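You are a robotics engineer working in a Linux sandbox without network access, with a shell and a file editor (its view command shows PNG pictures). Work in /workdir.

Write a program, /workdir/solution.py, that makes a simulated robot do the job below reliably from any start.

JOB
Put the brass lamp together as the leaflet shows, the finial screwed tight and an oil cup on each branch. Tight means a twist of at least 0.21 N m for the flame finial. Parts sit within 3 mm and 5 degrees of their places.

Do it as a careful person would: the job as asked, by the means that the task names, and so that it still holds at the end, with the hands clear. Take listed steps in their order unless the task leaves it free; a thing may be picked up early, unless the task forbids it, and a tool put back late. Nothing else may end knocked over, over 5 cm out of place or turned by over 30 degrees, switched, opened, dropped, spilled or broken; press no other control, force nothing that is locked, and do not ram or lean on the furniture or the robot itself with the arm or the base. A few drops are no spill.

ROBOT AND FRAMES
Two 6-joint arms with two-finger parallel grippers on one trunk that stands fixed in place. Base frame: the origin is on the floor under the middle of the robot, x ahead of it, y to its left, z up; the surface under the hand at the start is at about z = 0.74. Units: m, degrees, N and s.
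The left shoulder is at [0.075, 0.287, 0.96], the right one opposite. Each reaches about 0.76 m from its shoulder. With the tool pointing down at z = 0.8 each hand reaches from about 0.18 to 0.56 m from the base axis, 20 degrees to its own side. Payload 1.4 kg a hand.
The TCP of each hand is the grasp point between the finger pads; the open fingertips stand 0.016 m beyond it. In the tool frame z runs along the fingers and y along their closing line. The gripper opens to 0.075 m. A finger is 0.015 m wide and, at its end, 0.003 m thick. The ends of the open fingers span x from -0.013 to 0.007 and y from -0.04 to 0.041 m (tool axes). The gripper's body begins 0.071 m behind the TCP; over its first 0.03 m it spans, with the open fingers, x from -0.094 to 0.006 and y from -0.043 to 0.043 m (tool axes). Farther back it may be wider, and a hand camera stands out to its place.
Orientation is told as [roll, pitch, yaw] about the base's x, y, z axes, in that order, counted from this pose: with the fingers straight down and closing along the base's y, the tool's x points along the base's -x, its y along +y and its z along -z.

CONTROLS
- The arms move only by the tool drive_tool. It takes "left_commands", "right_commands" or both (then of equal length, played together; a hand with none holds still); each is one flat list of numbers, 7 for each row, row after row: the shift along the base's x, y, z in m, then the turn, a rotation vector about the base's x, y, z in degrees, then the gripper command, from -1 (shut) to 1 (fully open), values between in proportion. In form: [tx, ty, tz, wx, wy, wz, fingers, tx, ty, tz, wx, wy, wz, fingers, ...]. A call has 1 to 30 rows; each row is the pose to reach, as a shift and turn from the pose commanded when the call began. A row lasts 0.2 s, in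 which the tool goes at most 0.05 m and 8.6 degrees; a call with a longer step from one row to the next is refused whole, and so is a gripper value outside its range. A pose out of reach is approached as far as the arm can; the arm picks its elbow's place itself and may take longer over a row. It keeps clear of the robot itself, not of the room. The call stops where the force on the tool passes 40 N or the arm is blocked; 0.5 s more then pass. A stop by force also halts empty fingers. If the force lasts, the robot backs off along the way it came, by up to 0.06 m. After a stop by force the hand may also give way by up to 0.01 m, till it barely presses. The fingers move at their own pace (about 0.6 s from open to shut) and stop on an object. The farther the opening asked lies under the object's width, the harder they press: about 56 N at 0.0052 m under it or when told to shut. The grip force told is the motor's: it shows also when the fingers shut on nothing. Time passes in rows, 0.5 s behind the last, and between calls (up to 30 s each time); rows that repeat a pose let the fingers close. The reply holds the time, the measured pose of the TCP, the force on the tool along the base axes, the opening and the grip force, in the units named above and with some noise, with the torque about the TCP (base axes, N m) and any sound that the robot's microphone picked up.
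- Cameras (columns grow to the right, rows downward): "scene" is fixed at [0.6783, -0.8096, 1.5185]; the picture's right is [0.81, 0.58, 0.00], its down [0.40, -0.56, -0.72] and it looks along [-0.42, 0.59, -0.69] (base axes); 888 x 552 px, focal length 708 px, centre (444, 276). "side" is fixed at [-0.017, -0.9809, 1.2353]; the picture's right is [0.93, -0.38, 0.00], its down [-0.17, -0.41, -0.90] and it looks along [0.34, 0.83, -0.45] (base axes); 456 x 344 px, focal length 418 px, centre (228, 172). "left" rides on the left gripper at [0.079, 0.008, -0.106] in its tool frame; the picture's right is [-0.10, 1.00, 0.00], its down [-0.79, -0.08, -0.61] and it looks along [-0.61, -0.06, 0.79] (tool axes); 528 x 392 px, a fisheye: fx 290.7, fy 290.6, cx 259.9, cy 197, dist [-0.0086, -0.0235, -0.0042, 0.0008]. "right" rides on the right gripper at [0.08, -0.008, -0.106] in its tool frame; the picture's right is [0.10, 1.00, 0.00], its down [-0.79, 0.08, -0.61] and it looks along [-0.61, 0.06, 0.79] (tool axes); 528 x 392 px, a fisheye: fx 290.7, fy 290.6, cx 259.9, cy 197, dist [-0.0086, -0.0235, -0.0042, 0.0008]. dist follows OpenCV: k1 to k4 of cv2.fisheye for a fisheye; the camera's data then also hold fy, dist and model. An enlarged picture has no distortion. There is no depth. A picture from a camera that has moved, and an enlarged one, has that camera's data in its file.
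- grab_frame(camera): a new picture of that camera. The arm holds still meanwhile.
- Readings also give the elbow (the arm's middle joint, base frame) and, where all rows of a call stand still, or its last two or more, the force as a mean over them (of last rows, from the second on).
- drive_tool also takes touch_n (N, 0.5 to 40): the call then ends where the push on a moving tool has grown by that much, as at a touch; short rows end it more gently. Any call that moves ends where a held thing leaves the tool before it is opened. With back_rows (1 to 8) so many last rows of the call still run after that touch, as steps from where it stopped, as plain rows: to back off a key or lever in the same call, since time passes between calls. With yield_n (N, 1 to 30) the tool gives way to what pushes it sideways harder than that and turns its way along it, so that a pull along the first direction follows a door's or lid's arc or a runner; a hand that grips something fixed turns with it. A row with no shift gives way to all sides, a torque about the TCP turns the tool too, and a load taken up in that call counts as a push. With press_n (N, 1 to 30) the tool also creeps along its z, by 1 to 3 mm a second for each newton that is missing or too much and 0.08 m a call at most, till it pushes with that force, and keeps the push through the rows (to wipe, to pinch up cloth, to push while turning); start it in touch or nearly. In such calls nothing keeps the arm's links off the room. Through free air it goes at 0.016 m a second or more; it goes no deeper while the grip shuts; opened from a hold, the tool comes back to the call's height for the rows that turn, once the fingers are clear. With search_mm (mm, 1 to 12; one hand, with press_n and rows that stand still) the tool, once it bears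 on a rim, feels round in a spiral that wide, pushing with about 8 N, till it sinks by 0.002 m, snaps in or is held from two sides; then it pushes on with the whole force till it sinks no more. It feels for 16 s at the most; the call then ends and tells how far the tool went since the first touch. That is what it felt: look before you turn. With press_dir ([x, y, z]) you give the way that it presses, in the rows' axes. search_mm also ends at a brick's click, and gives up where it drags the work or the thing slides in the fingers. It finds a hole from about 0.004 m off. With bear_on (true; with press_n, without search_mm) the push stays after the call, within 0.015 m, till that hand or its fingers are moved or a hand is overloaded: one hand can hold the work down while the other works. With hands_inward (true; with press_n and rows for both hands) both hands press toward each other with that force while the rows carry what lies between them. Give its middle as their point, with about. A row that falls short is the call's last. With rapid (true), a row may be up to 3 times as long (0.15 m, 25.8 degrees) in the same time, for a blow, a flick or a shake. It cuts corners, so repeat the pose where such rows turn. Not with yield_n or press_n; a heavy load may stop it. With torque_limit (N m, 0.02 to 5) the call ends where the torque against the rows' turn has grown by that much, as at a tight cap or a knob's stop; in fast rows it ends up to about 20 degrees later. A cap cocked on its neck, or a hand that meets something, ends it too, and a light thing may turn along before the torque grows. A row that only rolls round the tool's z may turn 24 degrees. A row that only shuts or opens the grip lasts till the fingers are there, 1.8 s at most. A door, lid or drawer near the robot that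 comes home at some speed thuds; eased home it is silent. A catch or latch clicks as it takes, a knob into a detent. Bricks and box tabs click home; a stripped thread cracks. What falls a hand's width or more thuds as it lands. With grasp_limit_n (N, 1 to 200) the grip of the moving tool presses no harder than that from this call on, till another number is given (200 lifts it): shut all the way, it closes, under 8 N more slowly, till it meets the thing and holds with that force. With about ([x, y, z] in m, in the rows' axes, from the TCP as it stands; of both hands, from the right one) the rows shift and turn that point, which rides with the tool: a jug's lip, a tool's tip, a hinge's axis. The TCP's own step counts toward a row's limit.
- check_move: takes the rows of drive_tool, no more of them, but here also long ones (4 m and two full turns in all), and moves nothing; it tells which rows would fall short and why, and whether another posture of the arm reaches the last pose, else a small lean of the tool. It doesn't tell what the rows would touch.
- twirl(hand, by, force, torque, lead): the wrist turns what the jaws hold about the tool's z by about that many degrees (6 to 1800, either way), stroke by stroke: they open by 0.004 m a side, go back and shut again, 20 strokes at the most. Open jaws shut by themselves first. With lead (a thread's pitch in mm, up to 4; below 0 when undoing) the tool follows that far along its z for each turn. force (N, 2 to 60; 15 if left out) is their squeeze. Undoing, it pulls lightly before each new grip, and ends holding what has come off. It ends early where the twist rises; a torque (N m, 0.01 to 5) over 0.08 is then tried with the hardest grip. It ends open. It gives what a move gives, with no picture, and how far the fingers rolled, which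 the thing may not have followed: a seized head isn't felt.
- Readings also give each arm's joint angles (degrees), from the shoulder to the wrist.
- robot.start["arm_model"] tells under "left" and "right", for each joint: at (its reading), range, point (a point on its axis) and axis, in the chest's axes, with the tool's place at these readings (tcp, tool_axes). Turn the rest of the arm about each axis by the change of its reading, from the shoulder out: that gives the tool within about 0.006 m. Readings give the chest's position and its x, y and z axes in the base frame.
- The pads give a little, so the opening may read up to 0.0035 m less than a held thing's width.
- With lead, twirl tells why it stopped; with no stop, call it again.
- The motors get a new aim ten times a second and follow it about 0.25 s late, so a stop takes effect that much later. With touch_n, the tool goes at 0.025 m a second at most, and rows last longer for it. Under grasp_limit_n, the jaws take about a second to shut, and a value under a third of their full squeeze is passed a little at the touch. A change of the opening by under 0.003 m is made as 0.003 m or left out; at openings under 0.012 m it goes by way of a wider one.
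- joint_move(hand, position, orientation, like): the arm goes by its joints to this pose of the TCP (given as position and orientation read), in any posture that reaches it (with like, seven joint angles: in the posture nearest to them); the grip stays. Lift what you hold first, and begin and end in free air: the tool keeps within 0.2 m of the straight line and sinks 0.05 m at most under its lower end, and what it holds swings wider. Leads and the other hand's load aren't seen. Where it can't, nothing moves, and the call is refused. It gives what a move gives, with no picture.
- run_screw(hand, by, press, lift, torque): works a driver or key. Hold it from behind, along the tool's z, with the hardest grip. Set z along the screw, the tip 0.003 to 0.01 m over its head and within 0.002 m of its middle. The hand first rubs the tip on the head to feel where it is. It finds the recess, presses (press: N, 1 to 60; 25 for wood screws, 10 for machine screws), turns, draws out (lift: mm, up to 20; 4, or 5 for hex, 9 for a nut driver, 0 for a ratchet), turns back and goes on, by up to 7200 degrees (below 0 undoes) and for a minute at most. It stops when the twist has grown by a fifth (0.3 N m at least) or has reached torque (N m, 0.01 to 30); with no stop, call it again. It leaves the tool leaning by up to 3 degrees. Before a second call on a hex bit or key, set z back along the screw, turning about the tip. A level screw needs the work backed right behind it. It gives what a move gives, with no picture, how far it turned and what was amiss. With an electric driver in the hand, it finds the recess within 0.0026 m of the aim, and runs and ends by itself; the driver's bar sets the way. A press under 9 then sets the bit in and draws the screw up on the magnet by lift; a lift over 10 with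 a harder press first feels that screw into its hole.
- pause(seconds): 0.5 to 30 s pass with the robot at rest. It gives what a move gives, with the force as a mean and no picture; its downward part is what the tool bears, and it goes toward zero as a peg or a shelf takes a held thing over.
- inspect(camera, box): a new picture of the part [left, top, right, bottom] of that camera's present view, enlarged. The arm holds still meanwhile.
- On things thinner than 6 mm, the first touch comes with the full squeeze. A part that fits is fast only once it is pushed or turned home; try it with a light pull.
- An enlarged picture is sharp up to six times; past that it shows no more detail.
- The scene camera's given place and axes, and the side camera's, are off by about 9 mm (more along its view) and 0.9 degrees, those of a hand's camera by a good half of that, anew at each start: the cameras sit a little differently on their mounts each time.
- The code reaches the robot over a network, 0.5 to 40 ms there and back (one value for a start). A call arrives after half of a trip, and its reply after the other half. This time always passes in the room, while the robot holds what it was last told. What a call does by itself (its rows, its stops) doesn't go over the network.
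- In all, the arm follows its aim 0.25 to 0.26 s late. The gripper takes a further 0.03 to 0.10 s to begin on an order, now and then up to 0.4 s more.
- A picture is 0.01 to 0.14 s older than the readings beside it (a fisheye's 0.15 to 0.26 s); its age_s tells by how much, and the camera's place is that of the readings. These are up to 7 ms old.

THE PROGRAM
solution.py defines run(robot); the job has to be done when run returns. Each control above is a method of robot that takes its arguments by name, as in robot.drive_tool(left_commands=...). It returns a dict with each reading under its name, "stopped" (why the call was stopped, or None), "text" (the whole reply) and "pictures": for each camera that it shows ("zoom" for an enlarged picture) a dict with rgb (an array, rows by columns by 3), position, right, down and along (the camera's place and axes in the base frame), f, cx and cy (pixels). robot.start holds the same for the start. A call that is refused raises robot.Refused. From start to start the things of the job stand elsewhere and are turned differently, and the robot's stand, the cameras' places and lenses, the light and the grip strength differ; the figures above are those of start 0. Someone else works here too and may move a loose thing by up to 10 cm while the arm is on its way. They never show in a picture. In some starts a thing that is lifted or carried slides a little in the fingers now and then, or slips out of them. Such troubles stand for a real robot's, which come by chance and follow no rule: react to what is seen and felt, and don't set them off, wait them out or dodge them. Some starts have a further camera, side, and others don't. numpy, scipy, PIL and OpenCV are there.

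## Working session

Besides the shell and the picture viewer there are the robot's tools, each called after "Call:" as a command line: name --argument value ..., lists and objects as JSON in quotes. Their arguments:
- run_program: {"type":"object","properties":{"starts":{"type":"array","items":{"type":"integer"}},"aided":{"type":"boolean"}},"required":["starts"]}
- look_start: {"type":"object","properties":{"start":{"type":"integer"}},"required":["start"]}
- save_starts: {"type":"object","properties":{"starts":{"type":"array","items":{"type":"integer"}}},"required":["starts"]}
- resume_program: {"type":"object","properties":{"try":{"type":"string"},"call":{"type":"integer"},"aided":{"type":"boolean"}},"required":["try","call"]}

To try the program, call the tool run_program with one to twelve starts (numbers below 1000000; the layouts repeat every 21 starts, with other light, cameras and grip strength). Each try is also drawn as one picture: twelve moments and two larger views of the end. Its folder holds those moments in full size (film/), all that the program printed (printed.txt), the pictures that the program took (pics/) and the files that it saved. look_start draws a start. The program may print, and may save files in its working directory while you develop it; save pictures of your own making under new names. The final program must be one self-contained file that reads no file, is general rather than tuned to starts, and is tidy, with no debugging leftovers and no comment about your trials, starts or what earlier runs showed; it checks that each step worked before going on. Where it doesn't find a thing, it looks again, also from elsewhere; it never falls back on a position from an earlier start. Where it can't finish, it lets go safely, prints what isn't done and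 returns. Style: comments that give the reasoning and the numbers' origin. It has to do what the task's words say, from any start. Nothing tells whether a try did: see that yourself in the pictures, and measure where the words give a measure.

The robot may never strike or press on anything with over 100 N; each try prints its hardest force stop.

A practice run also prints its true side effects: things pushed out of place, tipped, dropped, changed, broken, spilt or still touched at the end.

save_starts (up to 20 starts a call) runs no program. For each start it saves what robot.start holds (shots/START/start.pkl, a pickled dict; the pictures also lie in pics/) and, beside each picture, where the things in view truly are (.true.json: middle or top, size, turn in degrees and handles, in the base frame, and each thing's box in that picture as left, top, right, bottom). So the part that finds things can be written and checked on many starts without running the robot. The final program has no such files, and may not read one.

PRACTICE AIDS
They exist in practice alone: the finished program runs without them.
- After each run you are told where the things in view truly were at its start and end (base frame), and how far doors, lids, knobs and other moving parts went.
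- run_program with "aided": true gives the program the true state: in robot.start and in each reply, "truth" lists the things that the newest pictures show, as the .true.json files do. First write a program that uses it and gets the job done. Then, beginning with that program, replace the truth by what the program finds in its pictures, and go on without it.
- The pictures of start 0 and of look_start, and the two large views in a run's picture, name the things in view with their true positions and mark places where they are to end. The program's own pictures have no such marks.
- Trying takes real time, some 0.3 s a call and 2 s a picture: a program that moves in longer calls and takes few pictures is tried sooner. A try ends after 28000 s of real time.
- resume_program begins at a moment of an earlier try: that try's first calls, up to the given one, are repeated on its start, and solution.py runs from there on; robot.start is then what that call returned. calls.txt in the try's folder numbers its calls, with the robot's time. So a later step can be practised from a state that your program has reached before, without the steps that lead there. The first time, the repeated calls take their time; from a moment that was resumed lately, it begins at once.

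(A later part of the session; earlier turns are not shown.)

```bash
cd /workdir/src; cat kin.py view.py shapes.py models.py dims.py
```

```text
import copy
from contextlib import contextmanager

import cv2
import numpy as np
from scipy.spatial import ConvexHull, cKDTree
from scipy.spatial.transform import Rotation

TABLE = 0.74                        # height of the table top, from the task
UP = np.array([0.0, 0.0, 1.0])
DOWN = np.diag([-1.0, 1.0, -1.0])   # the tool's axes at orientation [0, 0, 0]
SIDES = ('left', 'right')


class Trouble(Exception):
    """A step did not work out. The caller may try it another way."""


# --- Poses: 4 x 4 matrices, alone or in stacks ---------------------------------------------------------------

def norm(v):
    return np.linalg.norm(v, axis=-1)


def unit(v):
    v = np.asarray(v, float)
    return v / (norm(v)[..., None] + 1e-12)


def rot(v):
    """Rotation matrix of a rotation vector in radians."""
    v = np.asarray(v, float)
    a = np.sqrt((v * v).sum(-1))[..., None, None] + 1e-9
    K = np.zeros(v.shape + (3,))
    K[..., [2, 0, 1], [1, 2, 0]], K[..., [1, 2, 0], [2, 0, 1]] = v, -v
    return np.eye(3) + np.sin(a) / a * K + (1 - np.cos(a)) / (a * a) * (K @ K)


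def rotvec(R):
    return Rotation.from_matrix(R).as_rotvec()


def turn(axis, degrees):
    return rot(unit(axis) * np.radians(degrees)[..., None])


def angle(a, b):
    """Degrees between two directions."""
    return np.degrees(np.arccos(np.clip((unit(a) * unit(b)).sum(-1), -1, 1)))


def heading(v):
    return np.degrees(np.arctan2(v[..., 1], v[..., 0]))


def pose(R=np.eye(3), p=(0, 0, 0)):
    T = np.zeros(np.broadcast_shapes(np.shape(R)[:-2], np.shape(p)[:-1]) + (4, 4))
    T[..., :3, :3], T[..., :3, 3], T[..., 3, 3] = R, p, 1
    return T


def inv(T):
    back = np.swapaxes(T[..., :3, :3], -1, -2)
    return pose(back, -(back @ T[..., :3, 3:])[..., 0])


def apply(T, points):
    """The points (one, or a list) as each of the poses carries them."""
    points = np.asarray(points)
    return points @ np.swapaxes(T[..., :3, :3], -1, -2) + (T[..., None, :3, 3] if points.ndim > 1 else T[..., :3, 3])


def shifted(T, by):
    return pose(T[..., :3, :3], T[..., :3, 3] + by)


def about(point, R):
    """The turn R about a point."""
    return pose(R, point - R @ point)


def tilted(azimuth, tilt):
    """The tool leaning by tilt from straight down, its fingers toward azimuth and its camera underneath."""
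    return turn(UP, azimuth) @ turn([0, -1, 0], tilt) @ DOWN


# --- The arms' geometry, in closed form: lengths and joint ranges as robot.start['arm_model'] gives them -----

SHOULDER = {'left': np.array([0.06, 0.3, 0.96]), 'right': np.array([0.06, -0.3, 0.96])}
MIRROR = {'left': -1.0, 'right': 1.0}
UPPER, FORE, FORE_BEND, WRIST = 0.264, 0.2523, np.radians(13.76), 0.074
TCP = np.array([0.044, 0.0, 0.1663])        # from the wrist's middle, in tool axes
Q_LOW = np.array([-148, -88, 2, -88, 2, -118.0])
Q_HIGH = np.array([173, 118, 175, 88, 178, 118.0])


def forward(side, q):
    """For six joint angles: the tool's pose, a point on each joint's axis, and these axes."""
    s = MIRROR[side]
    a = np.moveaxis(np.radians(q), -1, 0)[..., None]
    out = np.cos(a[0]) * [1, 0, 0] + np.sin(a[0]) * [0, s, 0]
    across = np.cross(UP, out)

    def link(pitch):
        return out * np.sin(pitch) + UP * np.cos(pitch)

    shoulder = SHOULDER[side] + 0.02 * out
    elbow = shoulder + UPPER * link(a[1])
    knuckle = elbow + FORE * link(a[1] + a[2] - FORE_BEND)
    u, w = link(a[1] + a[2] + a[3]), link(a[1] + a[2] + a[3] + np.pi / 2)
    wrist = knuckle + WRIST * u
    z = u * np.sin(a[4]) + s * across * np.cos(a[4])
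    x = w * np.cos(a[5]) + s * np.cross(z, w) * np.sin(a[5])
    R = np.stack([x, np.cross(z, x), z], -1)
    return (pose(R, wrist + R @ TCP), np.stack([SHOULDER[side] + 0 * out, shoulder, elbow, knuckle, wrist, wrist], -2),
            np.stack([UP + 0 * out, across, across, across, w, z], -2))


def inverse(side, T):
    """Joint angles for a tool pose, and the room left: degrees to a joint's end or mm to full stretch."""
    s = MIRROR[side]
    R = T[..., :3, :3]
    W = T[..., :3, 3] - R @ TCP - SHOULDER[side]
    out = unit(W * [1, 1, 0])
    x, z = R[..., 0], R[..., 2]
    sideways = np.arcsin(np.clip((z * np.cross(UP, out)).sum(-1), -1, 1))
    pitch = np.arctan2((z * out).sum(-1), z[..., 2])
    pitch = np.where(pitch < -np.pi / 3, pitch + 2 * np.pi, pitch)
    w = out * np.cos(pitch)[..., None] - UP * np.sin(pitch)[..., None]
    roll = np.arctan2((x * np.cross(z, w)).sum(-1), (x * w).sum(-1))
    r, v = norm(W[..., :2]) - 0.02 - WRIST * np.sin(pitch), W[..., 2] - WRIST * np.cos(pitch)
    span = np.hypot(r, v)
    bend = np.arccos(np.clip((span ** 2 - UPPER ** 2 - FORE ** 2) / (2 * UPPER * FORE), -1, 1))
    lift = np.arctan2(r, v) - np.arctan2(FORE * np.sin(bend), UPPER + FORE * np.cos(bend))
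    q = np.degrees(np.stack([s * np.arctan2(W[..., 1], W[..., 0]), lift, bend + FORE_BEND,
                             pitch - lift - bend - FORE_BEND, np.pi / 2 - s * sideways, s * roll], -1))
    return q, np.minimum(np.minimum(q - Q_LOW, Q_HIGH - q).min(-1), (UPPER + FORE - span) * 1000)


def read_pose(reply, side):
    R = Rotation.from_euler('xyz', reply[side + '_orientation'], degrees=True).as_matrix() @ DOWN
    return pose(R, reply[side + '_position'])
from kin import *


class View:
    """One picture with its lens."""

    def __init__(self, pic):
        self.rgb = pic['rgb']
        self.h, self.w = self.rgb.shape[:2]
        U, _, Vt = np.linalg.svd(np.stack([pic['right'], pic['down'], pic['along']], 1))
        self.read = pose(U @ Vt, pic['position'])
        self.f, self.c = pic['f'], np.array([pic['cx'], pic['cy']])
        self.dist = pic.get('dist')
        if self.dist is None:
            self.c = self.c - 0.5
        self.levels = []

    def level(self, k):
        """The picture, smoothed against grain and halved k times."""
        while len(self.levels) <= k:
            self.levels.append(cv2.pyrDown(self.levels[-1]) if self.levels else
                               cv2.GaussianBlur(self.rgb.astype(np.float32), (0, 0), 0.8))
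        return self.levels[k]

    def project(self, P):
        """Pixels of points given in the camera's axes."""
        if self.dist is None:
            return P[..., :2] / np.maximum(P[..., 2:], 1e-3) * self.f + self.c
        r = np.hypot(P[..., 0], P[..., 1]) + 1e-9
        a = np.minimum(np.arctan2(r, P[..., 2]), 1.45)
        k, b = self.dist, a * a
        return P[..., :2] * (self.f * a * (1 + b * (k[0] + b * (k[1] + b * (k[2] + b * k[3])))) / r)[..., None] + self.c

    def rays(self, px):
        m = (np.asarray(px, float) - self.c) / self.f
        if self.dist is not None:
            d = np.hypot(m[..., 0], m[..., 1]) + 1e-9
            a, k = d, self.dist
            for _ in range(8):
                b = a * a
                a = np.minimum(d / (1 + b * (k[0] + b * (k[1] + b * (k[2] + b * k[3])))), 1.45)
            m = m * (np.tan(a) / d)[..., None]
        v = np.concatenate([m, np.ones_like(m[..., :1])], -1)
        return v / np.linalg.norm(v, axis=-1, keepdims=True)
from view import *

BRASS, HOLE, CREASE, PLAIN = range(4)


class Shape:
    """A solid made of convex pieces, with the sharp edges that show inside its outline."""

    def __init__(self, kind=BRASS):
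        self.kind = kind
        self.pts, self.hulls, self.lines = np.zeros((0, 3)), [], []
        self.planes = self.cloud = None
        self.mouth = np.inf

    def points(self, mm):
        mm = np.asarray(mm, float)
        index = len(self.pts) + np.arange(mm.size // 3).reshape(mm.shape[:-1])
        self.pts = np.vstack([self.pts, mm.reshape(-1, 3) / 1000])
        return index

    def piece(self, mm):
        self.hulls.append(self.points(mm).ravel())
        return self

    def lathe(self, profile, at=(0, 0), n=36):
        """A turned body from (radius, height) pairs, cut into convex pieces at its hollows."""
        rings = self.points([circle(r, z, n, at) for r, z in profile])
        d = np.diff(np.array(profile, float), axis=0)
        hollows = 1 + np.flatnonzero(d[:-1, 0] * d[1:, 1] - d[:-1, 1] * d[1:, 0] < 0)
        cuts = [0, *hollows, len(profile) - 1]
        self.hulls += [rings[a:b + 1].ravel() for a, b in zip(cuts, cuts[1:])]
        return self

    def edge(self, mm, kind, facing=1):
        """A closed sharp edge, counter-clockwise from above, on a face that looks up (1) or down (-1)."""
        i = self.points(mm)[::facing]
        self.lines.append(np.stack([i, np.roll(i, -1), 0 * i + kind, 0 * i + facing], 1))
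        return self

    def finish(self):
        self.lines = np.vstack(self.lines) if self.lines else np.zeros((0, 4), int)
        self.centre = (self.pts.min(0) + self.pts.max(0)) / 2
        self.radius = np.linalg.norm(self.pts - self.centre, axis=1).max()
        self.detail = 0.0015 if self.kind == PLAIN else self.radius / 14
        return self

    def bounds(self):
        """Supporting planes of each piece: its own faces where they are few, else an even choice of them."""
        if self.planes is None:
            planes, balls = [], []
            for h in self.hulls:
                P = self.pts[h]
                hull = ConvexHull(P, qhull_options='QJ')
                tri = P[hull.simplices]
                area = np.linalg.norm(np.cross(tri[:, 1] - tri[:, 0], tri[:, 2] - tri[:, 0]), axis=1)
                normals = hull.equations[:, :3]
                chosen, near = [], np.full(len(normals), -1.0)
                for _ in range(48):
                    chosen.append(normals[np.argmax((1 - near) * area ** 0.25)])
                    near = np.maximum(near, normals @ chosen[-1])
                N = np.array(chosen)
                planes.append(np.column_stack([N, (P @ N.T).max(0)]))
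                c = (P.min(0) + P.max(0)) / 2
                balls.append([*c, np.linalg.norm(P - c, axis=1).max()])
            self.planes, self.balls = np.array(planes), np.array(balls)
        return self.planes, self.balls

    def skin(self):
        """Points about 2 mm apart on the surface. The mouths of the bowls stay open."""
        if self.cloud is None:
            step, found = max(0.002, self.radius / 25), []
            for h in self.hulls:
                hull = ConvexHull(self.pts[h], qhull_options='QJ')
                for corners in self.pts[h][hull.simplices]:
                    if np.abs(corners[:, 2] - self.mouth).max() > 0.0003:
                        n = int(norm(corners - np.roll(corners, 1, 0)).max() / step * 1.5) + 1
                        i, j = np.triu_indices(n + 1)
                        found.append(np.stack([i, j - i, n - j], 1) / n @ corners)
            found = np.vstack(found)
            self.cloud = found[np.unique(np.rint(found / step), axis=0, return_index=True)[1]]
        return self.cloud

    def hides(self, eye, X, margin):
        """Which of the points X the shape, grown by margin, hides from the eye (all in its own axes)."""
        out = np.zeros(len(X), bool)
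        D = X - eye
        L2 = (D * D).sum(1)
        c = self.centre - eye
        t = np.clip(D @ c / L2, 0, 1)
        if not (np.linalg.norm(D * t[:, None] - c, axis=1) < self.radius + margin).any():
            return out
        planes, balls = self.bounds()
        C = balls[:, :3] - eye
        along = D @ C.T
        t = np.clip(along / L2[:, None], 0, 1)
        i, h = np.nonzero((C * C).sum(1) - 2 * t * along + t * t * L2[:, None] < (balls[:, 3] + margin) ** 2)
        room = (planes[..., 3] + margin - planes[..., :3] @ eye)[h]
        rate = np.einsum('ijk,ik->ij', planes[h, :, :3], D[i])
        t = room / np.where(np.abs(rate) < 1e-12, 1e-12, rate)
        enter = np.where(rate < 0, t, 0).max(1)
        leave = np.where(rate >= 0, t, 1).min(1)
        out[i[enter < leave]] = True
        return out

    def flat(self, T, size):
        """Outline polygons and mask as a pinhole camera aimed at the shape sees them; T: shape in the camera."""
        P = apply(T, self.pts)
        z = unit(apply(T, self.centre))
        x = unit(np.cross([0, 1, 0], z))
        Q = P @ np.stack([x, np.cross(z, x), z], 1)
        U = Q[:, :2] / np.maximum(Q[:, 2:], 0.01)
        U -= U.min(0)
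        U = (U * (size / U.max()) + 4).astype(np.float32)
        mask = np.zeros((size + 9, size + 9), np.uint8)
        loops = [h[cv2.convexHull(U[h], returnPoints=False)[:, 0]] for h in self.hulls]
        fixed = (U * 16).astype(np.int32)
        for loop in loops:
            cv2.fillConvexPoly(mask, fixed[loop], 1, cv2.LINE_8, 4)
        return P, U, loops, mask

    def contour(self, view, T, count, ends=False):
        """About count points of the outline and as many again, at most, of the sharp edges.

        Gives their ends and share along the model's edges, their pixels, outward normals and kinds."""
        P, U, loops, mask = self.flat(T, 360)
        a, b = np.concatenate(loops), np.concatenate([np.roll(loop, -1) for loop in loops])
        i, t = spaced(np.linalg.norm(U[b] - U[a], axis=1), 1300 / count)
        a, b = a[i], b[i]
        d = U[b] - U[a]
        out = d[:, ::-1] * [1, -1] / np.linalg.norm(d, axis=1, keepdims=True)
        probe = np.rint(U[a] + d * t[:, None] + 2.0 * out).astype(int)
        keep = mask[probe[:, 1], probe[:, 0]] == 0
        a, b, t = a[keep], b[keep], t[keep]
        kind = np.full(len(a), self.kind)
        if len(self.lines):
            eye = inv(T)[:3, 3]
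            sight = eye - self.pts[self.lines[:, 0]]
            L = self.lines[sight[:, 2] * self.lines[:, 3] > 0.12 * np.linalg.norm(sight, axis=1)]
            if len(L):
                i, u = spaced(np.linalg.norm(U[L[:, 1]] - U[L[:, 0]], axis=1), 1000 / count)
                L = L[i]
                X = self.pts[L[:, 0]] * (1 - u[:, None]) + self.pts[L[:, 1]] * u[:, None]
                keep = ~self.hides(eye, X + np.outer(L[:, 3], [0, 0, 0.0004]), -0.0003)
                a, b = np.concatenate([a, L[keep, 1]]), np.concatenate([b, L[keep, 0]])
                t, kind = np.concatenate([t, 1 - u[keep]]), np.concatenate([kind, L[keep, 2]])
        D = P[b] - P[a]
        X = P[a] + D * t[:, None]
        px = view.project(X)
        d = view.project(X + 0.01 * D) - px
        normal = d[:, ::-1] * [1, -1] / (np.linalg.norm(d, axis=1, keepdims=True) + 1e-12)
        if ends: return a, b, t, px, normal, kind  # DEV
        return self.pts[a] * (1 - t[:, None]) + self.pts[b] * t[:, None], px, normal, kind


def spaced(lengths, step):
    """Evenly spaced places along a chain of edges: edge numbers and shares."""
    ends = np.cumsum(lengths)
    s = np.arange(step / 2, ends[-1], step)
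    i = np.searchsorted(ends, s)
    return i, 1 - (ends[i] - s) / lengths[i]


def circle(r, z, n=36, at=(0, 0)):
    a = np.arange(n) * 2 * np.pi / n
    return np.stack([at[0] + r * np.cos(a), at[1] + r * np.sin(a), 0 * a + z], 1)


def ball(r, n=60):
    z = 1 - (2 * np.arange(n) + 1) / n
    a = np.arange(n) * 2.399963
    return r * np.stack([np.sqrt(1 - z * z) * np.cos(a), np.sqrt(1 - z * z) * np.sin(a), z], 1)


def rounded_box(low, high, r):
    low, high = np.array(low, float), np.array(high, float)
    corner = np.array([[1, 0, 0], [0, 1, 0], [0, 0, 1], [.71, .71, 0], [.71, 0, .71], [0, .71, .71], [.58, .58, .58]])
    signs = np.array([[x, y, z] for x in (-1, 1) for y in (-1, 1) for z in (-1, 1)])
    return (low + high) / 2 + signs[:, None] * ((high - low) / 2 - r + r * corner)


def lobed(shape, levels, floor):
    """A five-lipped bowl. Each level: height, and the radii 0, 3, 12, 24 and 36 degrees from a lip."""
    angles = np.radians([0, 3, 12, 24, 36, 48, 60, 69] + 72 * np.arange(5)[:, None]).ravel()
    rings = []
    for z, *radii in levels:
        r = np.tile(np.array(radii)[[0, 1, 2, 3, 4, 3, 2, 1]], 5)
        rings.append(np.stack([r * np.cos(angles), r * np.sin(angles), 0 * r + z], 1))
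    index = shape.points(rings)
    base = shape.points([circle(r, z, 20) for r, z in floor]).ravel()
    shape.hulls.append(np.concatenate([base, index.reshape(-1, 5, 8)[:, :, 2:7].ravel()]))
    shape.hulls += [index[:, np.arange(8 * k - 2, 8 * k + 3)].ravel() for k in range(5)]
    shape.mouth = levels[-1][0] / 1000
    return shape.edge(rings[-1], CREASE)
from shapes import *
from dims import DIMS


def mirrored(half, height):
    return list(half) + [(r, height - z) for r, z in half[::-1]]


def bore(s, r, height):
    return s.edge(circle(r, height, 24), HOLE).edge(circle(r, 0, 24), HOLE, -1)


def build(name, d):
    s = Shape(PLAIN if name in ('rod', 'finger') else BRASS)
    if name == 'foot':
        s.lathe(d, n=48).edge(circle(*d[-1]), CREASE)
    elif name == 'rod':
        s.lathe(d, n=24)
    elif name == 'dish':
        bore(s.lathe(d[:5], n=48).lathe([(d[5][0], 9), *d[5:7]]), d[7][0], 20).edge(circle(*d[4], 48), CREASE)
        s.mouth = d[4][1] / 1000
    elif name in ('stout', 'slim'):
        h = 40 if name == 'stout' else 50
        bore(s.lathe(mirrored(d[:-1], h)), d[-1][0], h)
    elif name == 'bead':
        bore(s.lathe(mirrored(d[:-1], 14)[:4] + mirrored(d[:-1], 14)[5:]), d[-1][0], 14)
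    elif name == 'ring':
        (R, h), (r0, r1), (w, b) = d
        bore(s.lathe([(R, 0), (R, h)], n=48), b, h).edge(circle(R, h, 48), CREASE)
        for k in range(4):
            s.edge(np.array([[r0, -w, h], [r1, -w, h], [r1, w, h], [r0, w, h]]) @ turn(UP, 90 * k).T, HOLE)
    elif name == 'bowl':
        bore(lobed(s, d[2:4], d[:2]).lathe([(d[4][0], 16), *d[4:6]]), d[6][0], 26)
    elif name == 'cup':
        lobed(s.lathe(d[:4], n=24), d[5:7], d[3:5]).edge(circle(d[7][0], 0, 24), HOLE, -1)
    elif name == 'finial':
        s.lathe(d[:6]).edge(circle(d[12][0], 0, 24), HOLE, -1)
        t, c = d[11]
        s.piece([[sx * (w - k), sy * (t - c + k), z - k * (i == 4)] for i, (w, z) in enumerate(d[6:11])
                 for k in (0, c) for sx in (-1, 1) for sy in (-1, 1)])
    elif name == 'branch':
        (a, b, depth), (x0, x1, w, h), (r,) = d[:3]
        s.piece(rounded_box((-a, -b, -depth), (a, b, 0), 1.2)).piece(rounded_box((x0, -w, 0), (x1, w, h), 1.5))
        joints = [s.points(ball(r) + [x, 0, z]) for x, z in d[3:11]]
        s.hulls += [np.concatenate(pair) for pair in zip(joints, joints[1:])]
        at = (d[11][0], 0)
        s.lathe(d[12:15], at, 24).lathe([(d[15][0], d[14][1]), *d[15:17]], at, 16)
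        x, z, r, t = d[17]
        s.piece([circle(r, y, 16)[:, [0, 2, 1]] + [x, 0, z] for y in (-t, t)])
    elif name == 'finger':
        cuts = [s.points([[front, gap, z], [back, gap, z], [back, gap + u, z], [front, gap + t, z]])
                for z, front, back, gap, t, u in d]
        s.hulls += [np.concatenate(pair) for pair in zip(cuts, cuts[1:])]
    return s.finish()


def flipped(shape):
    """The mirror image across the plane y = 0."""
    s = Shape(shape.kind)
    s.pts, s.hulls = shape.pts * [1, -1, 1], shape.hulls
    return s.finish()


SHAPE = {name: build(name, d) for name, d in DIMS.items()}
SHAPE['thumb'] = flipped(SHAPE['finger'])
SHAPE['tip'] = Shape(PLAIN).lathe([(4.0, 185), *DIMS['rod'][2:]], n=24).finish()
SHAPE['palm'] = Shape(PLAIN).piece(rounded_box((-100, -62, -85), (12, 62, -50), 1)).finish()


def jaws(width):
    """Both fingers at an opening, as one shape."""
    s = Shape(PLAIN)
    for sign in (1, -1):
        s.hulls += [len(s.pts) + h for h in SHAPE['finger'].hulls]
        s.pts = np.vstack([s.pts, (SHAPE['finger'].pts + [0, width / 2, 0]) * [1, sign, 1]])
    return s.finish()
DIMS = {
 'foot': [(74.7, 2.3), (74.89, 6.68), (64.0, 8.0), (61.0, 11.0), (60.01, 15.62), (48.25, 20.61), (34.14, 26.34), (19.0, 32.0), (19.0, 36.0), (22.48, 37.03), (21.05, 40.52)],
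 'rod': [(3.97, 41.0), (3.98, 205.0), (3.97, 205.2), (3.8, 217.31), (2.93, 219.0)],
 'dish': [(10.0, 0.0), (27.0, 1.6), (41.0, 4.6), (49.94, 10.5), (50.07, 11.01), (12.0, 19.0), (11.0, 20.0), (4.48, 20.0)],
 'stout': [(10.46, -0.0), (11.48, 1.69), (9.9, 4.91), (7.25, 7.48), (11.09, 9.63), (10.05, 10.93), (16.59, 14.87), (19.36, 17.52), (4.52, 40.0)],
 'slim': [(10.47, -0.0), (11.48, 1.68), (8.04, 7.71), (7.9, 9.88), (11.04, 12.0), (8.74, 13.87), (11.25, 18.67), (13.19, 22.27), (4.52, 50.0)],
 'ring': [(28.99, 18.0), (12.14, 24.8), (4.83, 4.52)],
 'bead': [(9.88, 0.0), (13.37, 1.97), (14.94, 5.01), (14.91, 7.0), (4.56, 14.0)],
 'bowl': [(12.0, 0.0), (29.8, 3.3), (9.37, 42.0, 42.84, 39.36, 38.55, 38.44), (16.86, 51.26, 50.64, 44.49, 42.68, 42.9), (12.0, 25.0), (11.0, 26.0), (4.46, 26.0)],
 'cup': [(11.61, 0.0), (12.21, 0.61), (8.72, 6.55), (8.38, 10.02), (15.78, 12.91), (16.14, 18.5, 19.59, 18.91, 18.99, 17.5), (28.0, 25.07, 24.86, 22.39, 21.48, 21.6), (3.8, 0.0)],
 'finial': [(11.65, -0.0), (13.06, 1.35), (12.85, 9.94), (7.67, 14.34), (6.08, 16.29), (5.88, 20.66), (6.5, 19.21), (15.14, 29.41), (15.51, 33.55), (10.54, 45.83), (0.83, 58.39), (3.0, 0.6), (4.47, 0.0)],
 'branch': [(5.91, 4.39, 16.0), (-3.83, 9.8, 5.78, 16.44), (4.98,), (3.87, 14.08), (10.59, 25.03), (15.86, 26.89), (26.6, 25.51), (36.23, 8.67), (45.08, 7.28), (54.52, 8.06), (59.06, 13.95), (59.91,), (6.0, 16.71), (9.93, 19.62), (9.95, 21.72), (3.97, 28.61), (2.6, 30.66), (19.79, 15.34, 6.99, 1.42)],
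 'finger': [(16.0, 4.79, -4.66, 0.0, 1.8, 1.8), (14.4, 6.33, -6.33, -0.24, 2.72, 2.31), (-12.92, 6.59, -30.9, 0.69, 6.58, 4.0), (-35.0, 6.9, -52.97, 1.97, 14.29, 6.0), (-56.0, 8.22, -85.0, 2.88, 20.8, 10.0)],
}
```

```bash
cd /workdir/src; cat belief.py edges.py dev.py
```

```text
from models import *


# --- What is known of every pose, and how well ---------------------------------------------------------------

def doubt(shift, degrees, axes=np.eye(3)):
    """Covariance of a pose from its doubts (m, degrees) along the given axes."""
    C = np.zeros((6, 6))
    C[:3, :3] = axes * np.square(shift) @ axes.T
    C[3:, 3:] = axes * np.square(np.radians(degrees)) @ axes.T
    return C


def lever(r):
    """How the small motion (shift, turn) of one point shows at another, r away on the same body."""
    J = np.eye(6)
    J[:3, 3:] = [[0, r[2], -r[1]], [-r[2], 0, r[0]], [r[1], -r[0], 0]]
    return J


def difference(T, base):
    return np.concatenate([T[:3, 3] - base[:3, 3], rotvec(T[:3, :3] @ base[:3, :3].T)])


def nudged(T, x):
    return pose(rot(x[3:]) @ T[:3, :3], T[:3, 3] + x[:3])


class Belief:
    """One Kalman filter over the cameras, the arms' errors and the parts.

    A picture only tells where a thing is against its camera. The filter shares each such reading out, so
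    that a look at a known part also corrects the arm that carries the camera."""

    def __init__(self):
        self.members, self.cov = [], np.zeros((0, 0))

    def enrol(self, member, size):
        self.members.append(member)
        self.cov = np.pad(self.cov, (0, size))
        return slice(len(self.cov) - size, len(self.cov))

    def against(self, frame, other, at):
        """How the frame moves against the other (or the room) at a point, for each unknown."""
        return frame.motion(at) - (other.motion(at) if other else 0)

    def spread(self, frame, other, at):
        H = self.against(frame, other, at)
        return H @ self.cov @ H.T

    def learn(self, frame, other, T, A, b):
        """Take in a reading: near the pose T, the frame's log likelihood has slope b and curvature A."""
        seen = inv(other.T) @ T
        moved = np.zeros(len(self.cov))
        for _ in range(3):
            H = self.against(frame, other, frame.T[:3, 3])
            gain = self.cov @ H.T @ np.linalg.inv(np.eye(6) + A @ H @ self.cov @ H.T)
            step = gain @ (b + A @ (difference(other.T @ seen, frame.T) + H @ moved)) - moved
            moved += step
            for member in self.members:
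                member.nudge(step[member.index])
        self.cov = self.cov - gain @ A @ H @ self.cov
        self.cov = (self.cov + self.cov.T) / 2


class Frame:
    """A pose that rides on a parent frame, or stands in the room."""

    def __init__(self, belief, T, cov, parent=None):
        self.belief, self.index = belief, belief.enrol(self, 6)
        self.put(T, cov, parent)

    @property
    def T(self):
        return self.parent.T @ self.local if self.parent else self.local

    def axes(self):
        return np.kron(np.eye(2), self.parent.T[:3, :3] if self.parent else np.eye(3))

    def put(self, T, cov, parent=None):
        """Forget the past: the frame is at T with that doubt, both in base axes."""
        self.parent, self.local = parent, inv(parent.T) @ T if parent else T.copy()
        self.belief.cov[self.index] = self.belief.cov[:, self.index] = 0
        self.loosen(cov)

    def loosen(self, cov):
        self.belief.cov[self.index, self.index] += self.axes().T @ cov @ self.axes()

    def nudge(self, x):
        self.local = nudged(self.local, x)

    def motion(self, at):
        J = self.parent.motion(at) if self.parent else np.zeros((6, len(self.belief.cov)))
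        J[:, self.index] = lever(at - self.T[:3, 3]) @ self.axes()
        return J
from belief import *
from dev import *


# --- Fitting a shape to the edges in a picture ---------------------------------------------------------------

def brassiness(rgb):
    """Brass takes the blue out of whatever it mirrors, even the dark table; nothing else near it does."""
    return np.log((rgb[..., 1] + 5) / (rgb[..., 2] + 5))


def edge_score(inner, outer, step, kind):
    """How well a change of colour suits an edge of that kind, 0 to 1. step: the change right at the place."""
    light = (inner.sum(-1) + outer.sum(-1)) / 6 + 25
    sharp = np.sqrt((step * step).sum(-1)) / light
    sharp = sharp / (sharp + 0.12)
    b = brassiness(inner)
    within = np.clip(0.5 + 2.5 * b, 0.35, 1)    # never nothing: at a grazing angle brass looks white
    brass = within * (0.55 + 0.45 * np.clip((b - brassiness(outer)) / 0.35, -0.6, 1))
    hole = np.clip((outer[..., 1] - inner[..., 1]) / light * 2.5, 0, 1)
    return sharp * np.choose(kind, [brass, hole, 0.6 * within, 0.8])


class Trace:
    """The edges of one shape in one picture, pulled from a first guess onto what the picture shows.

    camera and guess are poses in the base frame, cov is the doubt of the guess against the camera, and
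    hidden(eye, points) tells which points other things hide."""
    POINTS = 110        # along a whole outline
    READINGS = 25       # errors of neighbouring points go together: an outline is worth about so many
    SLACK = 0.0002      # m: how far the real edges lie off the drawn shapes

    def __init__(self, view, camera, shape, guess, cov, hidden):
        self.view, self.camera, self.shape, self.hidden = view, camera, shape, hidden
        self.guess, self.cov, self.T = guess, cov, guess
        self.quality = self.surprise = self.share = 0.0

    def draw(self):
        """Lay out points along the visible edges; false if there are too few."""
        view, seen = self.view, inv(self.camera) @ self.T
        centre = apply(seen, self.shape.centre)
        if centre[2] < 0.02:
            return False
        X, px, normal, kind = self.shape.contour(view, seen, self.POINTS)
        keep = (px > 2).all(1) & (px < [view.w - 3, view.h - 3]).all(1)
        if keep.any():
            keep[keep] = ~self.hidden(self.camera[:3, 3], apply(self.T, X[keep]))
        self.X, self.px, self.normal, self.kind = X[keep], px[keep], normal[keep], kind[keep]
        self.share = keep.mean()
        self.scale = view.f / np.linalg.norm(centre)
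        self.sigma = np.hypot(0.35, self.SLACK * self.scale)
        return keep.sum() > 11

    def probe(self, reach):
        """Score the picture along each point's normal, reach pixels either way, and keep the peaks."""
        k = int(np.clip(np.ceil(np.log2(reach / 12)), 0, 3))
        n = int(np.ceil(reach / 2 ** k)) + 3
        s = np.arange(-n, n + 1.0)
        at = (self.px[:, None] / 2 ** k + self.normal[:, None] * s[:, None]).astype(np.float32)
        line = cv2.remap(self.view.level(k), at[..., 0], at[..., 1], cv2.INTER_LINEAR,
                         borderMode=cv2.BORDER_REPLICATE)
        step = line[:, 3:-1] - line[:, 1:-3]
        score = edge_score(line[:, :-4], line[:, 4:], step, self.kind[:, None])
        g = np.sqrt((step * step).sum(-1))
        before, here, after = g[:, :-2], g[:, 1:-1], g[:, 2:]
        peak = (here >= before) & (here > after)
        self.score = score[:, 1:-1] * peak
        self.place = (s[3:-3] + 0.5 * (before - after) / np.where(peak, before - 2 * here + after, 1e9)) * 2 ** k
        self.grain = 2 ** k

    def offsets(self):
        """How far the points are now from where they were drawn, and how that changes with the pose."""
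        world = apply(self.T, self.X)
        P = (world - self.camera[:3, 3]) @ self.camera[:3, :3]
        px = self.view.project(P[:, None] + 1e-5 * np.eye(4, 3))
        slope = np.einsum('ij,njk->nki', self.camera[:3, :3], (px[:, :3] - px[:, 3:]) / 1e-5)
        return px[:, 3] - self.px, np.concatenate([slope, np.cross((world - self.T[:3, 3])[:, None], slope)], 2)

    def match(self, width):
        """Pair each point with the best peak about width pixels near; gives slopes, gaps and weights."""
        moved, slope = self.offsets()
        width = max(width, 1.2 * self.grain, 2 * self.sigma)
        gap = self.place - (moved * self.normal).sum(1)[:, None]
        pull = self.score / (1 + (gap / width) ** 2) ** 2
        best = np.arange(len(gap)), pull.argmax(1)
        self.gap, self.found = gap[best], self.score[best]
        weight = pull[best] * self.READINGS / self.POINTS / max(self.sigma, 0.3 * width) ** 2
        return np.einsum('nk,nki->ni', self.normal, slope), self.gap, weight

    def solve(self, J, gap, weight, swell=0.0):
        """One step of least squares between the gaps and the first guess.

        The whole outline may be swollen by some pixels, so a thin thing's width says little of its distance."""
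        self.A, b = J.T @ (J * weight[:, None]), J.T @ (weight * gap)
        if swell:
            alike = weight * (self.kind != CREASE)
            share = J.T @ alike / (alike.sum() + swell ** -2)
            self.A, b = self.A - np.outer(share, J.T @ alike), b - share * (alike @ gap)
        before = difference(self.T, self.guess)
        pull = np.linalg.solve(np.eye(6) + self.A @ self.cov, b + self.A @ before)
        after = self.cov @ pull
        self.T, self.b, self.surprise = nudged(self.guess, after), pull, float(pull @ after)

    def shift(self, by):
        """Move the shape so that its outline shifts by so many pixels."""
        for _ in range(2):
            moved, slope = self.offsets()
            weight = 1 / len(moved) / (1 + 0.0005 * self.scale) ** 2
            self.solve(slope.reshape(-1, 6), (by - moved).ravel(), np.full(moved.size, weight))

    def refine(self, reaches):
        """Draw, match and solve, looking ever less far (m) for the edges. Gives the share borne out."""
        self.quality = 0.0
        for reach in reaches:
            if not self.draw():
                return 0.0
            reach = max(reach * self.scale, 3.0)
            self.probe(reach)
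            for share in (0.6, 0.35, 0.2):
                self.solve(*self.match(share * reach), 0.6 * self.sigma)
        self.match(0)
        self.quality = float(np.mean(np.clip(self.found / 0.3, 0, 1) * (np.abs(self.gap) < 1 + 1.6 * self.sigma)))
        return self.quality

    def slide(self, reach):
        """The best few shifts of the whole outline within reach pixels."""
        detail = min(self.shape.detail * self.scale, reach / 5)
        k = int(np.clip(np.floor(np.log2(max(detail, 1))), 0, 3))
        n = int(np.ceil(reach / 2 ** k))
        at = np.rint(self.px / 2 ** k).astype(int)
        low, pad = at.min(0), n + 3
        high = at.max(0) + 2 * pad + 1
        image = cv2.copyMakeBorder(self.view.level(k), pad, pad + 1, pad, pad + 1, cv2.BORDER_REPLICATE)
        image = image[low[1]:high[1], low[0]:high[0]]
        at = at - low + pad
        steps = np.array([[1, 0], [1, 1], [0, 1], [-1, 1], [-1, 0], [-1, -1], [0, -1], [1, -1]])
        way = np.rint(np.arctan2(self.normal[:, 1], self.normal[:, 0]) * 4 / np.pi).astype(int) % 8
        total = np.zeros((2 * n + 1, 2 * n + 1), np.float32)
        for w, kind in set(zip(way, self.kind)):
            mine = at[(way == w) & (self.kind == kind)]
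            (x0, y0), (x1, y1), (dx, dy) = mine.min(0) - n - 1, mine.max(0) + n + 2, steps[w]
            inner, outer = image[y0 - dy:y1 - dy, x0 - dx:x1 - dx], image[y0 + dy:y1 + dy, x0 + dx:x1 + dx]
            along = image[y0 + dx:y1 + dx, x0 - dy:x1 - dy] - image[y0 - dx:y1 - dx, x0 + dy:x1 + dy]
            step = outer - inner
            a, b = (step * step).sum(-1), (along * along).sum(-1)
            score = (edge_score(inner, outer, step, kind) * a / (a + 2 * b + 4)).astype(np.float32)
            score = (score + cv2.dilate(score, np.ones((3, 3)))) / 2
            for x, y in mine - [x0, y0]:
                total += score[y - n:y + n + 1, x - n:x + n + 1]
        grid = np.arange(-n, n + 1) * 2.0 ** k
        total = total * (1 - 0.2 * (grid ** 2 + grid[:, None] ** 2) / reach ** 2)
        y, x = np.nonzero(total >= cv2.dilate(total, np.ones((5, 5))))
        order = np.argsort(-total[y, x])[:3]
        return [np.array([grid[x[i]], grid[y[i]]]) for i in order if total[y[i], x[i]] > 0.6 * total.max()]

    @property
    def worth(self):
        """Quality, less a toll for lying far outside the doubt of the guess."""
        return self.quality - 0.01 * max(self.surprise - 8, 0)

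    def search(self, starts=()):
        """The best fit within the doubt of the guess, begun from the guess and from any further poses."""
        best = copy.copy(self)
        for T in (self.guess, *starts):
            self.T = T
            if not self.draw():
                continue
            slope = self.offsets()[1].mean(0)
            reach = 3.5 * np.sqrt(np.linalg.eigvalsh(slope @ self.cov @ slope.T)[-1] + 1e-9)
            near = reach < max(0.002 * self.scale, 3)
            for by in [None] if near else self.slide(min(reach + 2, 250)):
                trial = copy.copy(self)
                if by is not None:
                    trial.shift(by)
                trial.refine((0.002, 0.001) if near and not starts else (0.003, 0.002, 0.001))
                best = trial if trial.worth > best.worth else best
                if best.worth > 0.85:
                    return best
        return best
import os, time, cv2, numpy as np
np.set_printoptions(precision=1, suppress=True, linewidth=170)
class DEV:
    f = None; n = 0; calls = 0; on = True; t0 = time.time(); pics = True; dump = False
def log(*a):
    if not DEV.on: return
    if DEV.f is None: DEV.f = open('log.txt', 'w')
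    print('%4d' % DEV.calls, *[round(float(x), 2) if isinstance(x, (float, np.floating)) else x for x in a], file=DEV.f, flush=True)
def show(t, name, need):
    if not DEV.on: return
    DEV.n += 1
    d = (t.T[:3, 3] - t.guess[:3, 3]) * 1000
    log('   fit#%d %s %s q %.2f sur %.0f share %.2f' % (DEV.n, getattr(t.view, 'name', ''), name, t.quality, t.surprise, t.share), d, '' if t.worth >= need else 'REJECTED')
    if DEV.dump and t.view.dist is None and name!='jaws' and t.scale>2500:
        import pickle; os.makedirs('dump',exist_ok=True); v=t.view
        pickle.dump(dict(name=name,png=cv2.imencode('.png',v.rgb)[1],f=v.f,c=v.c,C=t.camera,T=t.T,q=t.quality,cam=v.name,solids=getattr(t.hidden,'solids',None)),open('dump/%04d.pkl'%DEV.n,'wb'))
    if not DEV.pics or not hasattr(t, 'px') or not len(t.px): return
    import copy
    t = copy.copy(t)
    if not t.draw(): return
    t.probe(4); t.match(0)
    c = (t.px.min(0) + t.px.max(0)) / 2; h = np.ptp(t.px, axis=0).max() * .7 + 8; s = 300 / (2 * h)
    im = cv2.warpAffine(t.view.rgb[:, :, ::-1].copy(), np.array([[s, 0, 150 - c[0] * s], [0, s, 150 - c[1] * s]]), (300, 300))
    for p, g, f in zip(t.px, t.gap, t.found):
        ok = f > 0.15 and abs(g) < 1 + 1.6 * t.sigma
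        cv2.circle(im, tuple(np.rint(((p - c) * s + 150) * 16).astype(int)), 16, (0, 255, 0) if ok else (255, 0, 255), -1, cv2.LINE_AA, 4)
    os.makedirs('fits', exist_ok=True); cv2.imwrite('fits/%04d.jpg' % DEV.n, im, [cv2.IMWRITE_JPEG_QUALITY, 85])
class Counted:
    def __init__(self, robot): self.robot = robot; self.start = robot.start; self.Refused = robot.Refused; self.truth = robot.start.get('truth')
    def __getattr__(self, name):
        def call(**kw):
            r = getattr(self.robot, name)(**kw); DEV.calls += 1; self.last = r
            if 'ound' in r.get('text', ''): log('SOUND', [l for l in r['text'].split('\n') if 'ound' in l])
            return r
        return call
```

```bash
cd /workdir/src; cat arm.py space.py
```

```text
from edges import *


# --- The arms ------------------------------------------------------------------------------------------------

def finger_balls():
    """Balls that fill one finger, as x, y, z, radius in m, with y counted from the middle of the shut jaws."""
    cuts = np.array(DIMS['finger'])[::-1]
    balls = []
    for z in (14.8, 12.5, 9.5, 6, 2, -3, -9, -16, -24, -33, -43, -53):
        front, back, gap, thick = (np.interp(z, cuts[:, 0], cuts[:, k]) for k in range(1, 5))
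        r = thick / 2
        count = int((front - back - 2 * r) / max(3, 1.6 * r)) + 2
        balls += [(x, gap + r, z, r) for x in np.linspace(front - r, back + r, count)]
    return np.array(balls) / 1000


FINGER_BALLS = finger_balls()
# The rails and the motor of the gripper, then the camera on its stalk; the task gives the outer measures.
PALM_BALLS = np.array([(x, y, -72, 15) for x in (-81, -56, -31, -6) for y in (-35, -12, 12, 35)]
                      + [(-44, 0, z, 36) for z in (-108, -138, -168)] + [(-82, 0, -105, 20)]
                      + [(x, 0, -117, 10) for x in (0, 16, 32, 48, 64)] + [(85, 0, -115, 20)]) / 1000
TIPS = np.tile(FINGER_BALLS[:, 2] > -0.03, 2)
SHUT_BALLS = np.vstack([FINGER_BALLS, FINGER_BALLS * [1, -1, 1, 1], PALM_BALLS])
JAW = np.r_[np.repeat([0.5, -0.5], len(FINGER_BALLS)), np.zeros(len(PALM_BALLS))]


def hand_balls(T, width):
    """Centres and radii of the gripper's balls at given poses and openings: the two fingers first."""
    return apply(T, SHUT_BALLS[:, :3]) + (np.asarray(width)[..., None] * JAW)[..., None] * T[..., None, :3, 1], SHUT_BALLS[:, 3]


def link_balls(side, q):
    """Centres and radii of balls round the links, sized from pictures of the robot."""
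    _, points, axes = forward(side, q)
    _, shoulder, elbow, knuckle, wrist, _ = np.moveaxis(points, -2, 0)
    balls = [(wrist, 0.042), (wrist - 0.065 * axes[..., 4, :], 0.046), (knuckle, 0.052), (elbow, 0.058)]
    balls += [(elbow + (knuckle - elbow) * t, 0.05) for t in (0.2, 0.4, 0.6, 0.8)]
    balls += [(shoulder + (elbow - shoulder) * t, r) for t, r in ((0, 0.055), (0.27, 0.044), (0.52, 0.042), (0.77, 0.042))]
    return np.stack([c for c, _ in balls], -2), np.array([r for _, r in balls])


def between(poses, shift, degrees):
    """The way from the first pose through the others, in steps of at most that shift (m) and turn."""
    rows = []
    for here, ahead in zip(poses, poses[1:]):
        step = difference(ahead, here)
        count = int(max(norm(step[:3]) / shift, np.degrees(norm(step[3:])) / degrees)) + 1
        rows += [nudged(here, step * k / count) for k in range(1, count + 1)]
    return rows


class Arm:
    """One arm: its motion, and its true tool pose T as the filter's correction of the reading."""
    # Doubts of the joints' zeros, of the gripper's seat on the wrist, and of the sag and play that change as
    # the arm moves. The task puts the whole at some millimetres and 2 to 6 degrees.
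    ZEROS, SEAT, PLAY = np.radians(0.8), doubt(0.004, 3), doubt(0.001, 0.25)
    # Degrees by which each link is measured to trail its aim. In the first joint, which no weight holds to one
    # side, part of that is backlash: the readings do not show it, though it is 2.5 mm at the tool.
    FRICTION, BACKLASH = np.array([0.27, 0.23, 0.23, 0.22, 0.16, 0.15]), 0.15

    def __init__(self, bench, side):
        self.bench, self.side = bench, side
        self.index, self.errors = bench.belief.enrol(self, 18), np.zeros(18)
        self.loose = slice(self.index.stop - 6, self.index.stop)
        blocks = np.eye(6) * self.ZEROS ** 2, self.SEAT, self.PLAY
        bench.belief.cov[self.index, self.index] = sum(np.kron(np.diag(k), C) for k, C in zip(np.eye(3), blocks))
        self.read = self.command = read_pose(bench.robot.start, side)
        self.swivel = inverse(side, self.read)[0][0]
        self.note(bench.robot.start)
        self.opening, self.sag = self.width, np.zeros(6)
        self.held = self.pad = self.span = None
        self.lens = View(bench.robot.start['pictures'][side])
        self.camera = Frame(bench.belief, self.lens.read, doubt(0.0045, 0.3), self)

    def basis(self, q):
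        """How each of the errors moves the tool at these joint angles."""
        T, points, axes = forward(self.side, q)
        return np.hstack([np.vstack([np.cross(axes, T[:3, 3] - points).T, axes.T]),
                          np.kron(np.eye(2), T[:3, :3]), np.eye(6)])

    def nudge(self, x):
        self.errors = self.errors + x
        self.T = nudged(self.read, self.slopes @ self.errors)

    def motion(self, at):
        J = np.zeros((6, len(self.bench.belief.cov)))
        J[:, self.index] = lever(at - self.T[:3, 3]) @ self.slopes
        return J

    def loosen(self, cov):
        self.bench.belief.cov[self.loose, self.loose] += cov

    def note(self, reply):
        """Take in a reading. What was learned of the sag and play fades over about 0.1 m or 30 degrees."""
        self.width, self.force = reply[self.side + '_grip_width'], np.array(reply[self.side + '_contact_force'])
        self.twist = reply[self.side + '_ft_torque'][2]
        self.q = inverse(self.side, read_pose(reply, self.side))[0]
        self.q[0] = self.swivel = np.clip(self.swivel, self.q[0] - self.BACKLASH, self.q[0] + self.BACKLASH)
        before, self.read = self.read, forward(self.side, self.q)[0]
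        self.slopes = self.basis(self.q)
        moved = difference(self.read, before)
        moved = norm(moved[:3]) / 0.1 + norm(moved[3:]) / 0.5
        kept = np.exp(-moved)
        self.bench.belief.cov[self.loose] *= kept
        self.bench.belief.cov[:, self.loose] *= kept
        backlash = self.slopes[:, 0] * np.radians(self.BACKLASH) * (min(moved / 0.01, 1) * 0.3 + 0.5 * (1 - kept))
        self.loosen((1 - kept ** 2) * self.PLAY + np.outer(backlash, backlash))
        self.nudge(np.r_[np.zeros(12), (kept - 1) * self.errors[12:]])

    def reach(self, T):
        """Joint angles and room left for true tool poses, taking the arm's error to be as it is here."""
        return inverse(self.side, T @ inv(self.T) @ self.read)

    def posed(self, q):
        return forward(self.side, q)[0] @ inv(self.read) @ self.T

    def aim(self, T):
        """The reading at which the tool truly has the pose T."""
        return nudged(T, -self.basis(self.reach(T)[0]) @ self.errors)

    def balls(self, q=None, width=None):
        """Centres and radii of the balls of the hand and the links, now or at given joint angles."""
        hand = hand_balls(self.T if q is None else self.posed(q), self.width if width is None else width)
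        links = link_balls(self.side, self.q if q is None else q)
        return np.concatenate([hand[0], links[0]], -2), np.r_[hand[1], links[1]]

    def play(self, poses, **options):
        """Command the poses in turn, in rows that keep within 0.05 m and 8.6 degrees, and come to rest:
        the arm trails by 0.25 s, and a picture may be as much older than its readings."""
        rows = between([self.command, *poses], 0.045, 7.5)
        rows += rows[-1:] * 2
        while rows:
            steps = np.array([difference(T, self.command) for T in rows[:30]])
            steps = steps[:np.argmax(np.append(norm(steps[:, 3:]) > 2.5, True))]
            grip = np.full(len(steps), np.clip(self.opening / 0.0375 - 1, -1, 1))
            numbers = np.column_stack([steps[:, :3], np.degrees(steps[:, 3:]), grip]).ravel().tolist()
            reply = self.bench.note(self.bench.robot.drive_tool(**{self.side + '_commands': numbers}, **options))
            self.command, rows = rows[len(steps) - 1], rows[len(steps):]
            # A row that falls short leaves the command where the tool is, and the reply does not say so.
            astray = difference(self.read, self.command)
            if reply['stopped'] or norm(astray[:3]) > 0.018 + norm(self.force) / 300 or norm(astray[3:]) > 0.17:
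                log('astray', self.side, reply['stopped'], astray * 1000, self.force, self.q)  # DEV
                self.command = read_pose(reply, self.side)
                raise Trouble(f'the {self.side} arm was stopped or fell short')

    def steer(self, q, free=True):
        """Go through the postures, each joint aimed ahead by its friction and above by its sag.

        The sag is learned only in free air; in touch, what the tool falls short by tells the push."""
        way = np.clip(np.diff(q, axis=0, prepend=[self.q]) / 0.15, -1, 1)
        aims = q - self.sag + self.FRICTION * way
        for swivel in q[:, 0]:
            self.swivel = np.clip(self.swivel, swivel - self.BACKLASH, swivel + self.BACKLASH)
        self.play(forward(self.side, aims)[0])
        if free:
            behind = self.q - aims[-1]
            trust = (0.8 if len(q) > 4 else 0.4) * (np.abs(way[-1]) == 1)
            self.sag += trust * (behind + self.FRICTION * way[-1] - self.sag)
            self.sag = np.clip(self.sag, behind - 2 * self.FRICTION, behind + 2 * self.FRICTION)

    def follow(self, poses, pace=0.015, free=True):
        """Go straight from one true pose to the next, at most pace (m) in a row."""
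        q, room = inverse(self.side, np.array(between([self.read, *map(self.aim, poses)], pace, 330 * pace)))
        if room.min() < min(-1, room[0]):
            raise Trouble(f'a pose is out of the {self.side} arm\'s reach')
        self.steer(q, free)

    def settle(self, T, within, tries=4):
        """Go to a pose close by, and again if the tool is not within so many m of it."""
        for _ in range(tries):
            error = difference(T, self.T)
            if norm(error[:3]) < within and norm(error[3:]) < 0.008 + within * 4:
                return
            self.follow([T])
            log('      settle', difference(T, self.T) * 1000, self.sag * 10)  # DEV

    def holds(self):
        """Whether the fingers still stand about as far apart as when they took the thing."""
        return self.held is not None and self.width > 0.6 * self.span

    def relax(self):
        """Stop pushing: aim the arm at where it is."""
        self.steer(self.q[None], free=False)

    def grip(self, opening, force=None):
        """Set the opening; with a force, shut on a thing."""
        self.opening = opening
        self.play([self.command], **({'grasp_limit_n': force} if force else {}))
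from arm import *


# --- Keeping clear -------------------------------------------------------------------------------------------

TRUNK = np.array([[-0.2, -0.42, 0.0], [0.125, 0.42, 0.89]])     # corners of the plate that carries the arms
CLEAR = 0.015       # m kept round the hand on free moves: several times the error of a fast move


class Space:
    """Everything that one arm has to keep clear of, as it stands now."""

    def __init__(self, bench, arm, ignore=(), other=True):
        self.arm = arm
        things = [t for t in bench.things if t not in ignore and t is not arm.held]
        self.tree = cKDTree(np.vstack([bench.clutter] + [t.skin() for t in things]))
        self.other = bench.other(arm).balls() if other else None

    def clearance(self, q, width, load=None, floor=0.0):
        """Least free distance for each posture. Bulky parts of the arm count 5 mm larger than the fingertips.

        load: points of a held thing, in tool axes. floor: how much lower the table counts."""
        centres, radii = self.arm.balls(q, width)
        radii = radii + 0.005 * np.r_[~TIPS, np.ones(len(radii) - len(TIPS))]
        if load is not None:
            centres = np.concatenate([apply(self.arm.posed(q), load), centres], -2)
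            radii = np.r_[np.zeros(len(load)), radii]
        small = radii < 0.02
        gap = centres[..., 2] - TABLE + floor - radii
        for mine, far in ((small, 0.035), (~small, 0.09)):
            apart = self.tree.query(centres[..., mine, :], distance_upper_bound=far)[0]
            gap[..., mine] = np.minimum(gap[..., mine], apart - radii[mine])
        gap = gap.min(-1)
        # check_move shows that the robot keeps about 0.04 m from its plate and 0.015 m from its upper arm.
        ends, sizes = centres[..., :-4, :], radii[:-4]
        outside = np.maximum(np.maximum(TRUNK[0] - ends, ends - TRUNK[1]), 0)
        gap = np.minimum(gap, (norm(outside) - sizes).min(-1) - 0.034)
        hand = np.r_[:len(radii) - 40:5, len(radii) - 40:len(radii) - 12]
        upper = norm(centres[..., hand, None, :] - centres[..., None, -4:, :])
        gap = np.minimum(gap, (upper - radii[hand, None] - radii[-4:]).min((-1, -2)) - 0.01)
        if self.other is not None:
            mine, theirs = radii > 0.004, self.other[1] > 0.004
            apart = norm(centres[..., mine, None, :] - self.other[0][theirs])
            gap = np.minimum(gap, (apart - radii[mine, None] - self.other[1][theirs]).min((-1, -2)) - 0.01)
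        return gap

    def route(self, goal, width):
        """Joint angles along a free way to the goal: direct, or by way of one or two drawn postures."""
        arm, start = self.arm, self.arm.q
        load = arm.held.load() if arm.held else None
        ends = self.clearance(np.array([start, goal]), width, load)
        tips = arm.posed(np.array([start, goal]))[:, :3, 3]

        def leg(a, b):
            return a + np.linspace(0, 1, int(np.abs((b - a) * [1, 1, 1, 0.6, 0.5, 0.4]).max() / 2) + 2)[1:, None] * (b - a)

        def free(a, b):
            # Near an end that is itself tight, the way need only widen with the distance from it.
            for q in (leg(a, b)[3::4], leg(a, b)):
                if len(q):
                    away = norm(arm.posed(q)[:, None, :3, 3] - tips)
                    need = np.minimum((ends - 0.002 + 0.15 * away).min(1), CLEAR)
                    if (self.clearance(q, width, load) < need).any():
                        return False
            return True

        if free(start, goal):
            return leg(start, goal)
        draw = np.random.default_rng(0)
        for scatter in (8, 16, 28, 45):
            vias = start + draw.uniform(0, 1, (70, 1)) * (goal - start) + draw.normal(0, scatter, (70, 6))
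            vias = np.clip(vias - [0, 0.7 * scatter, 0, 0, 0, 0], Q_LOW + 8, Q_HIGH - 8)
            vias = vias[(arm.reach(arm.posed(vias))[1] > 5) & (self.clearance(vias, width, load) > 1.5 * CLEAR)]
            vias = vias[np.argsort(norm(vias - start) + norm(vias - goal))]
            outward, inward = [], []
            for via in vias[:25]:
                out, back = free(start, via), free(via, goal)
                if out and back:
                    return np.vstack([leg(start, via), leg(via, goal)])
                outward, inward = outward + [via] * out, inward + [via] * back
            for a in outward[:4]:
                for b in inward[:4]:
                    if free(a, b):
                        return np.vstack([leg(start, a), leg(a, b), leg(b, goal)])
        raise Trouble(f'no free way for the {arm.side} arm')

    def way_out(self, T, width, length=0.05):
        """The straight way off a tight place that gains room soonest: its end, and the least room on it."""
        back = -T[:3, 2]
        ways = unit([back, back + 0.4 * UP, back + UP, back + 3 * UP, UP, back * [1, 1, 0]]
                    + [back + 0.4 * sign * T[:3, 0] for sign in (1, -1)])
        steps = length * np.array([0.06, 0.12, 0.2, 0.3, 0.45, 0.7, 1.0])
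        poses = shifted(T, ways[:, None] * steps[:, None])
        q, room = self.arm.reach(poses)
        gap = np.where(room > 0, self.clearance(q, width, floor=0.003), -1)
        best = np.argmax(4 * gap.min(1) + np.minimum(gap, CLEAR).mean(1))
        return poses[best, -1], gap[best].min()


def travel(bench, arm, T, pace=0.04):
    """Take the arm to a true pose along a free way."""
    goal, room = inverse(arm.side, arm.aim(T))
    if room < 0:
        raise Trouble(f'a pose is out of the {arm.side} arm\'s reach')
    q = Space(bench, arm).route(goal, arm.width)
    poses, last, rows = forward(arm.side, q)[0], arm.read, []
    for k in range(len(q) - 1):
        step = difference(poses[k + 1], last)
        # Short rows near both ends, where things are close and the arm would cut corners.
        near = min(norm(poses[k, :3, 3] - end[:3, 3]) for end in (arm.read, poses[-1]))
        if max(norm(step[:3]), norm(step[3:]) / 3.2) > min(pace, 0.015 + near / 2):
            rows, last = rows + [k], poses[k]
    arm.steer(q[rows + [-1]])


def withdraw(bench, arm):
    """Draw the hand straight back out of wherever it is."""
    arm.follow([Space(bench, arm).way_out(arm.T, arm.width)[0]], 0.01, free=False)
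```

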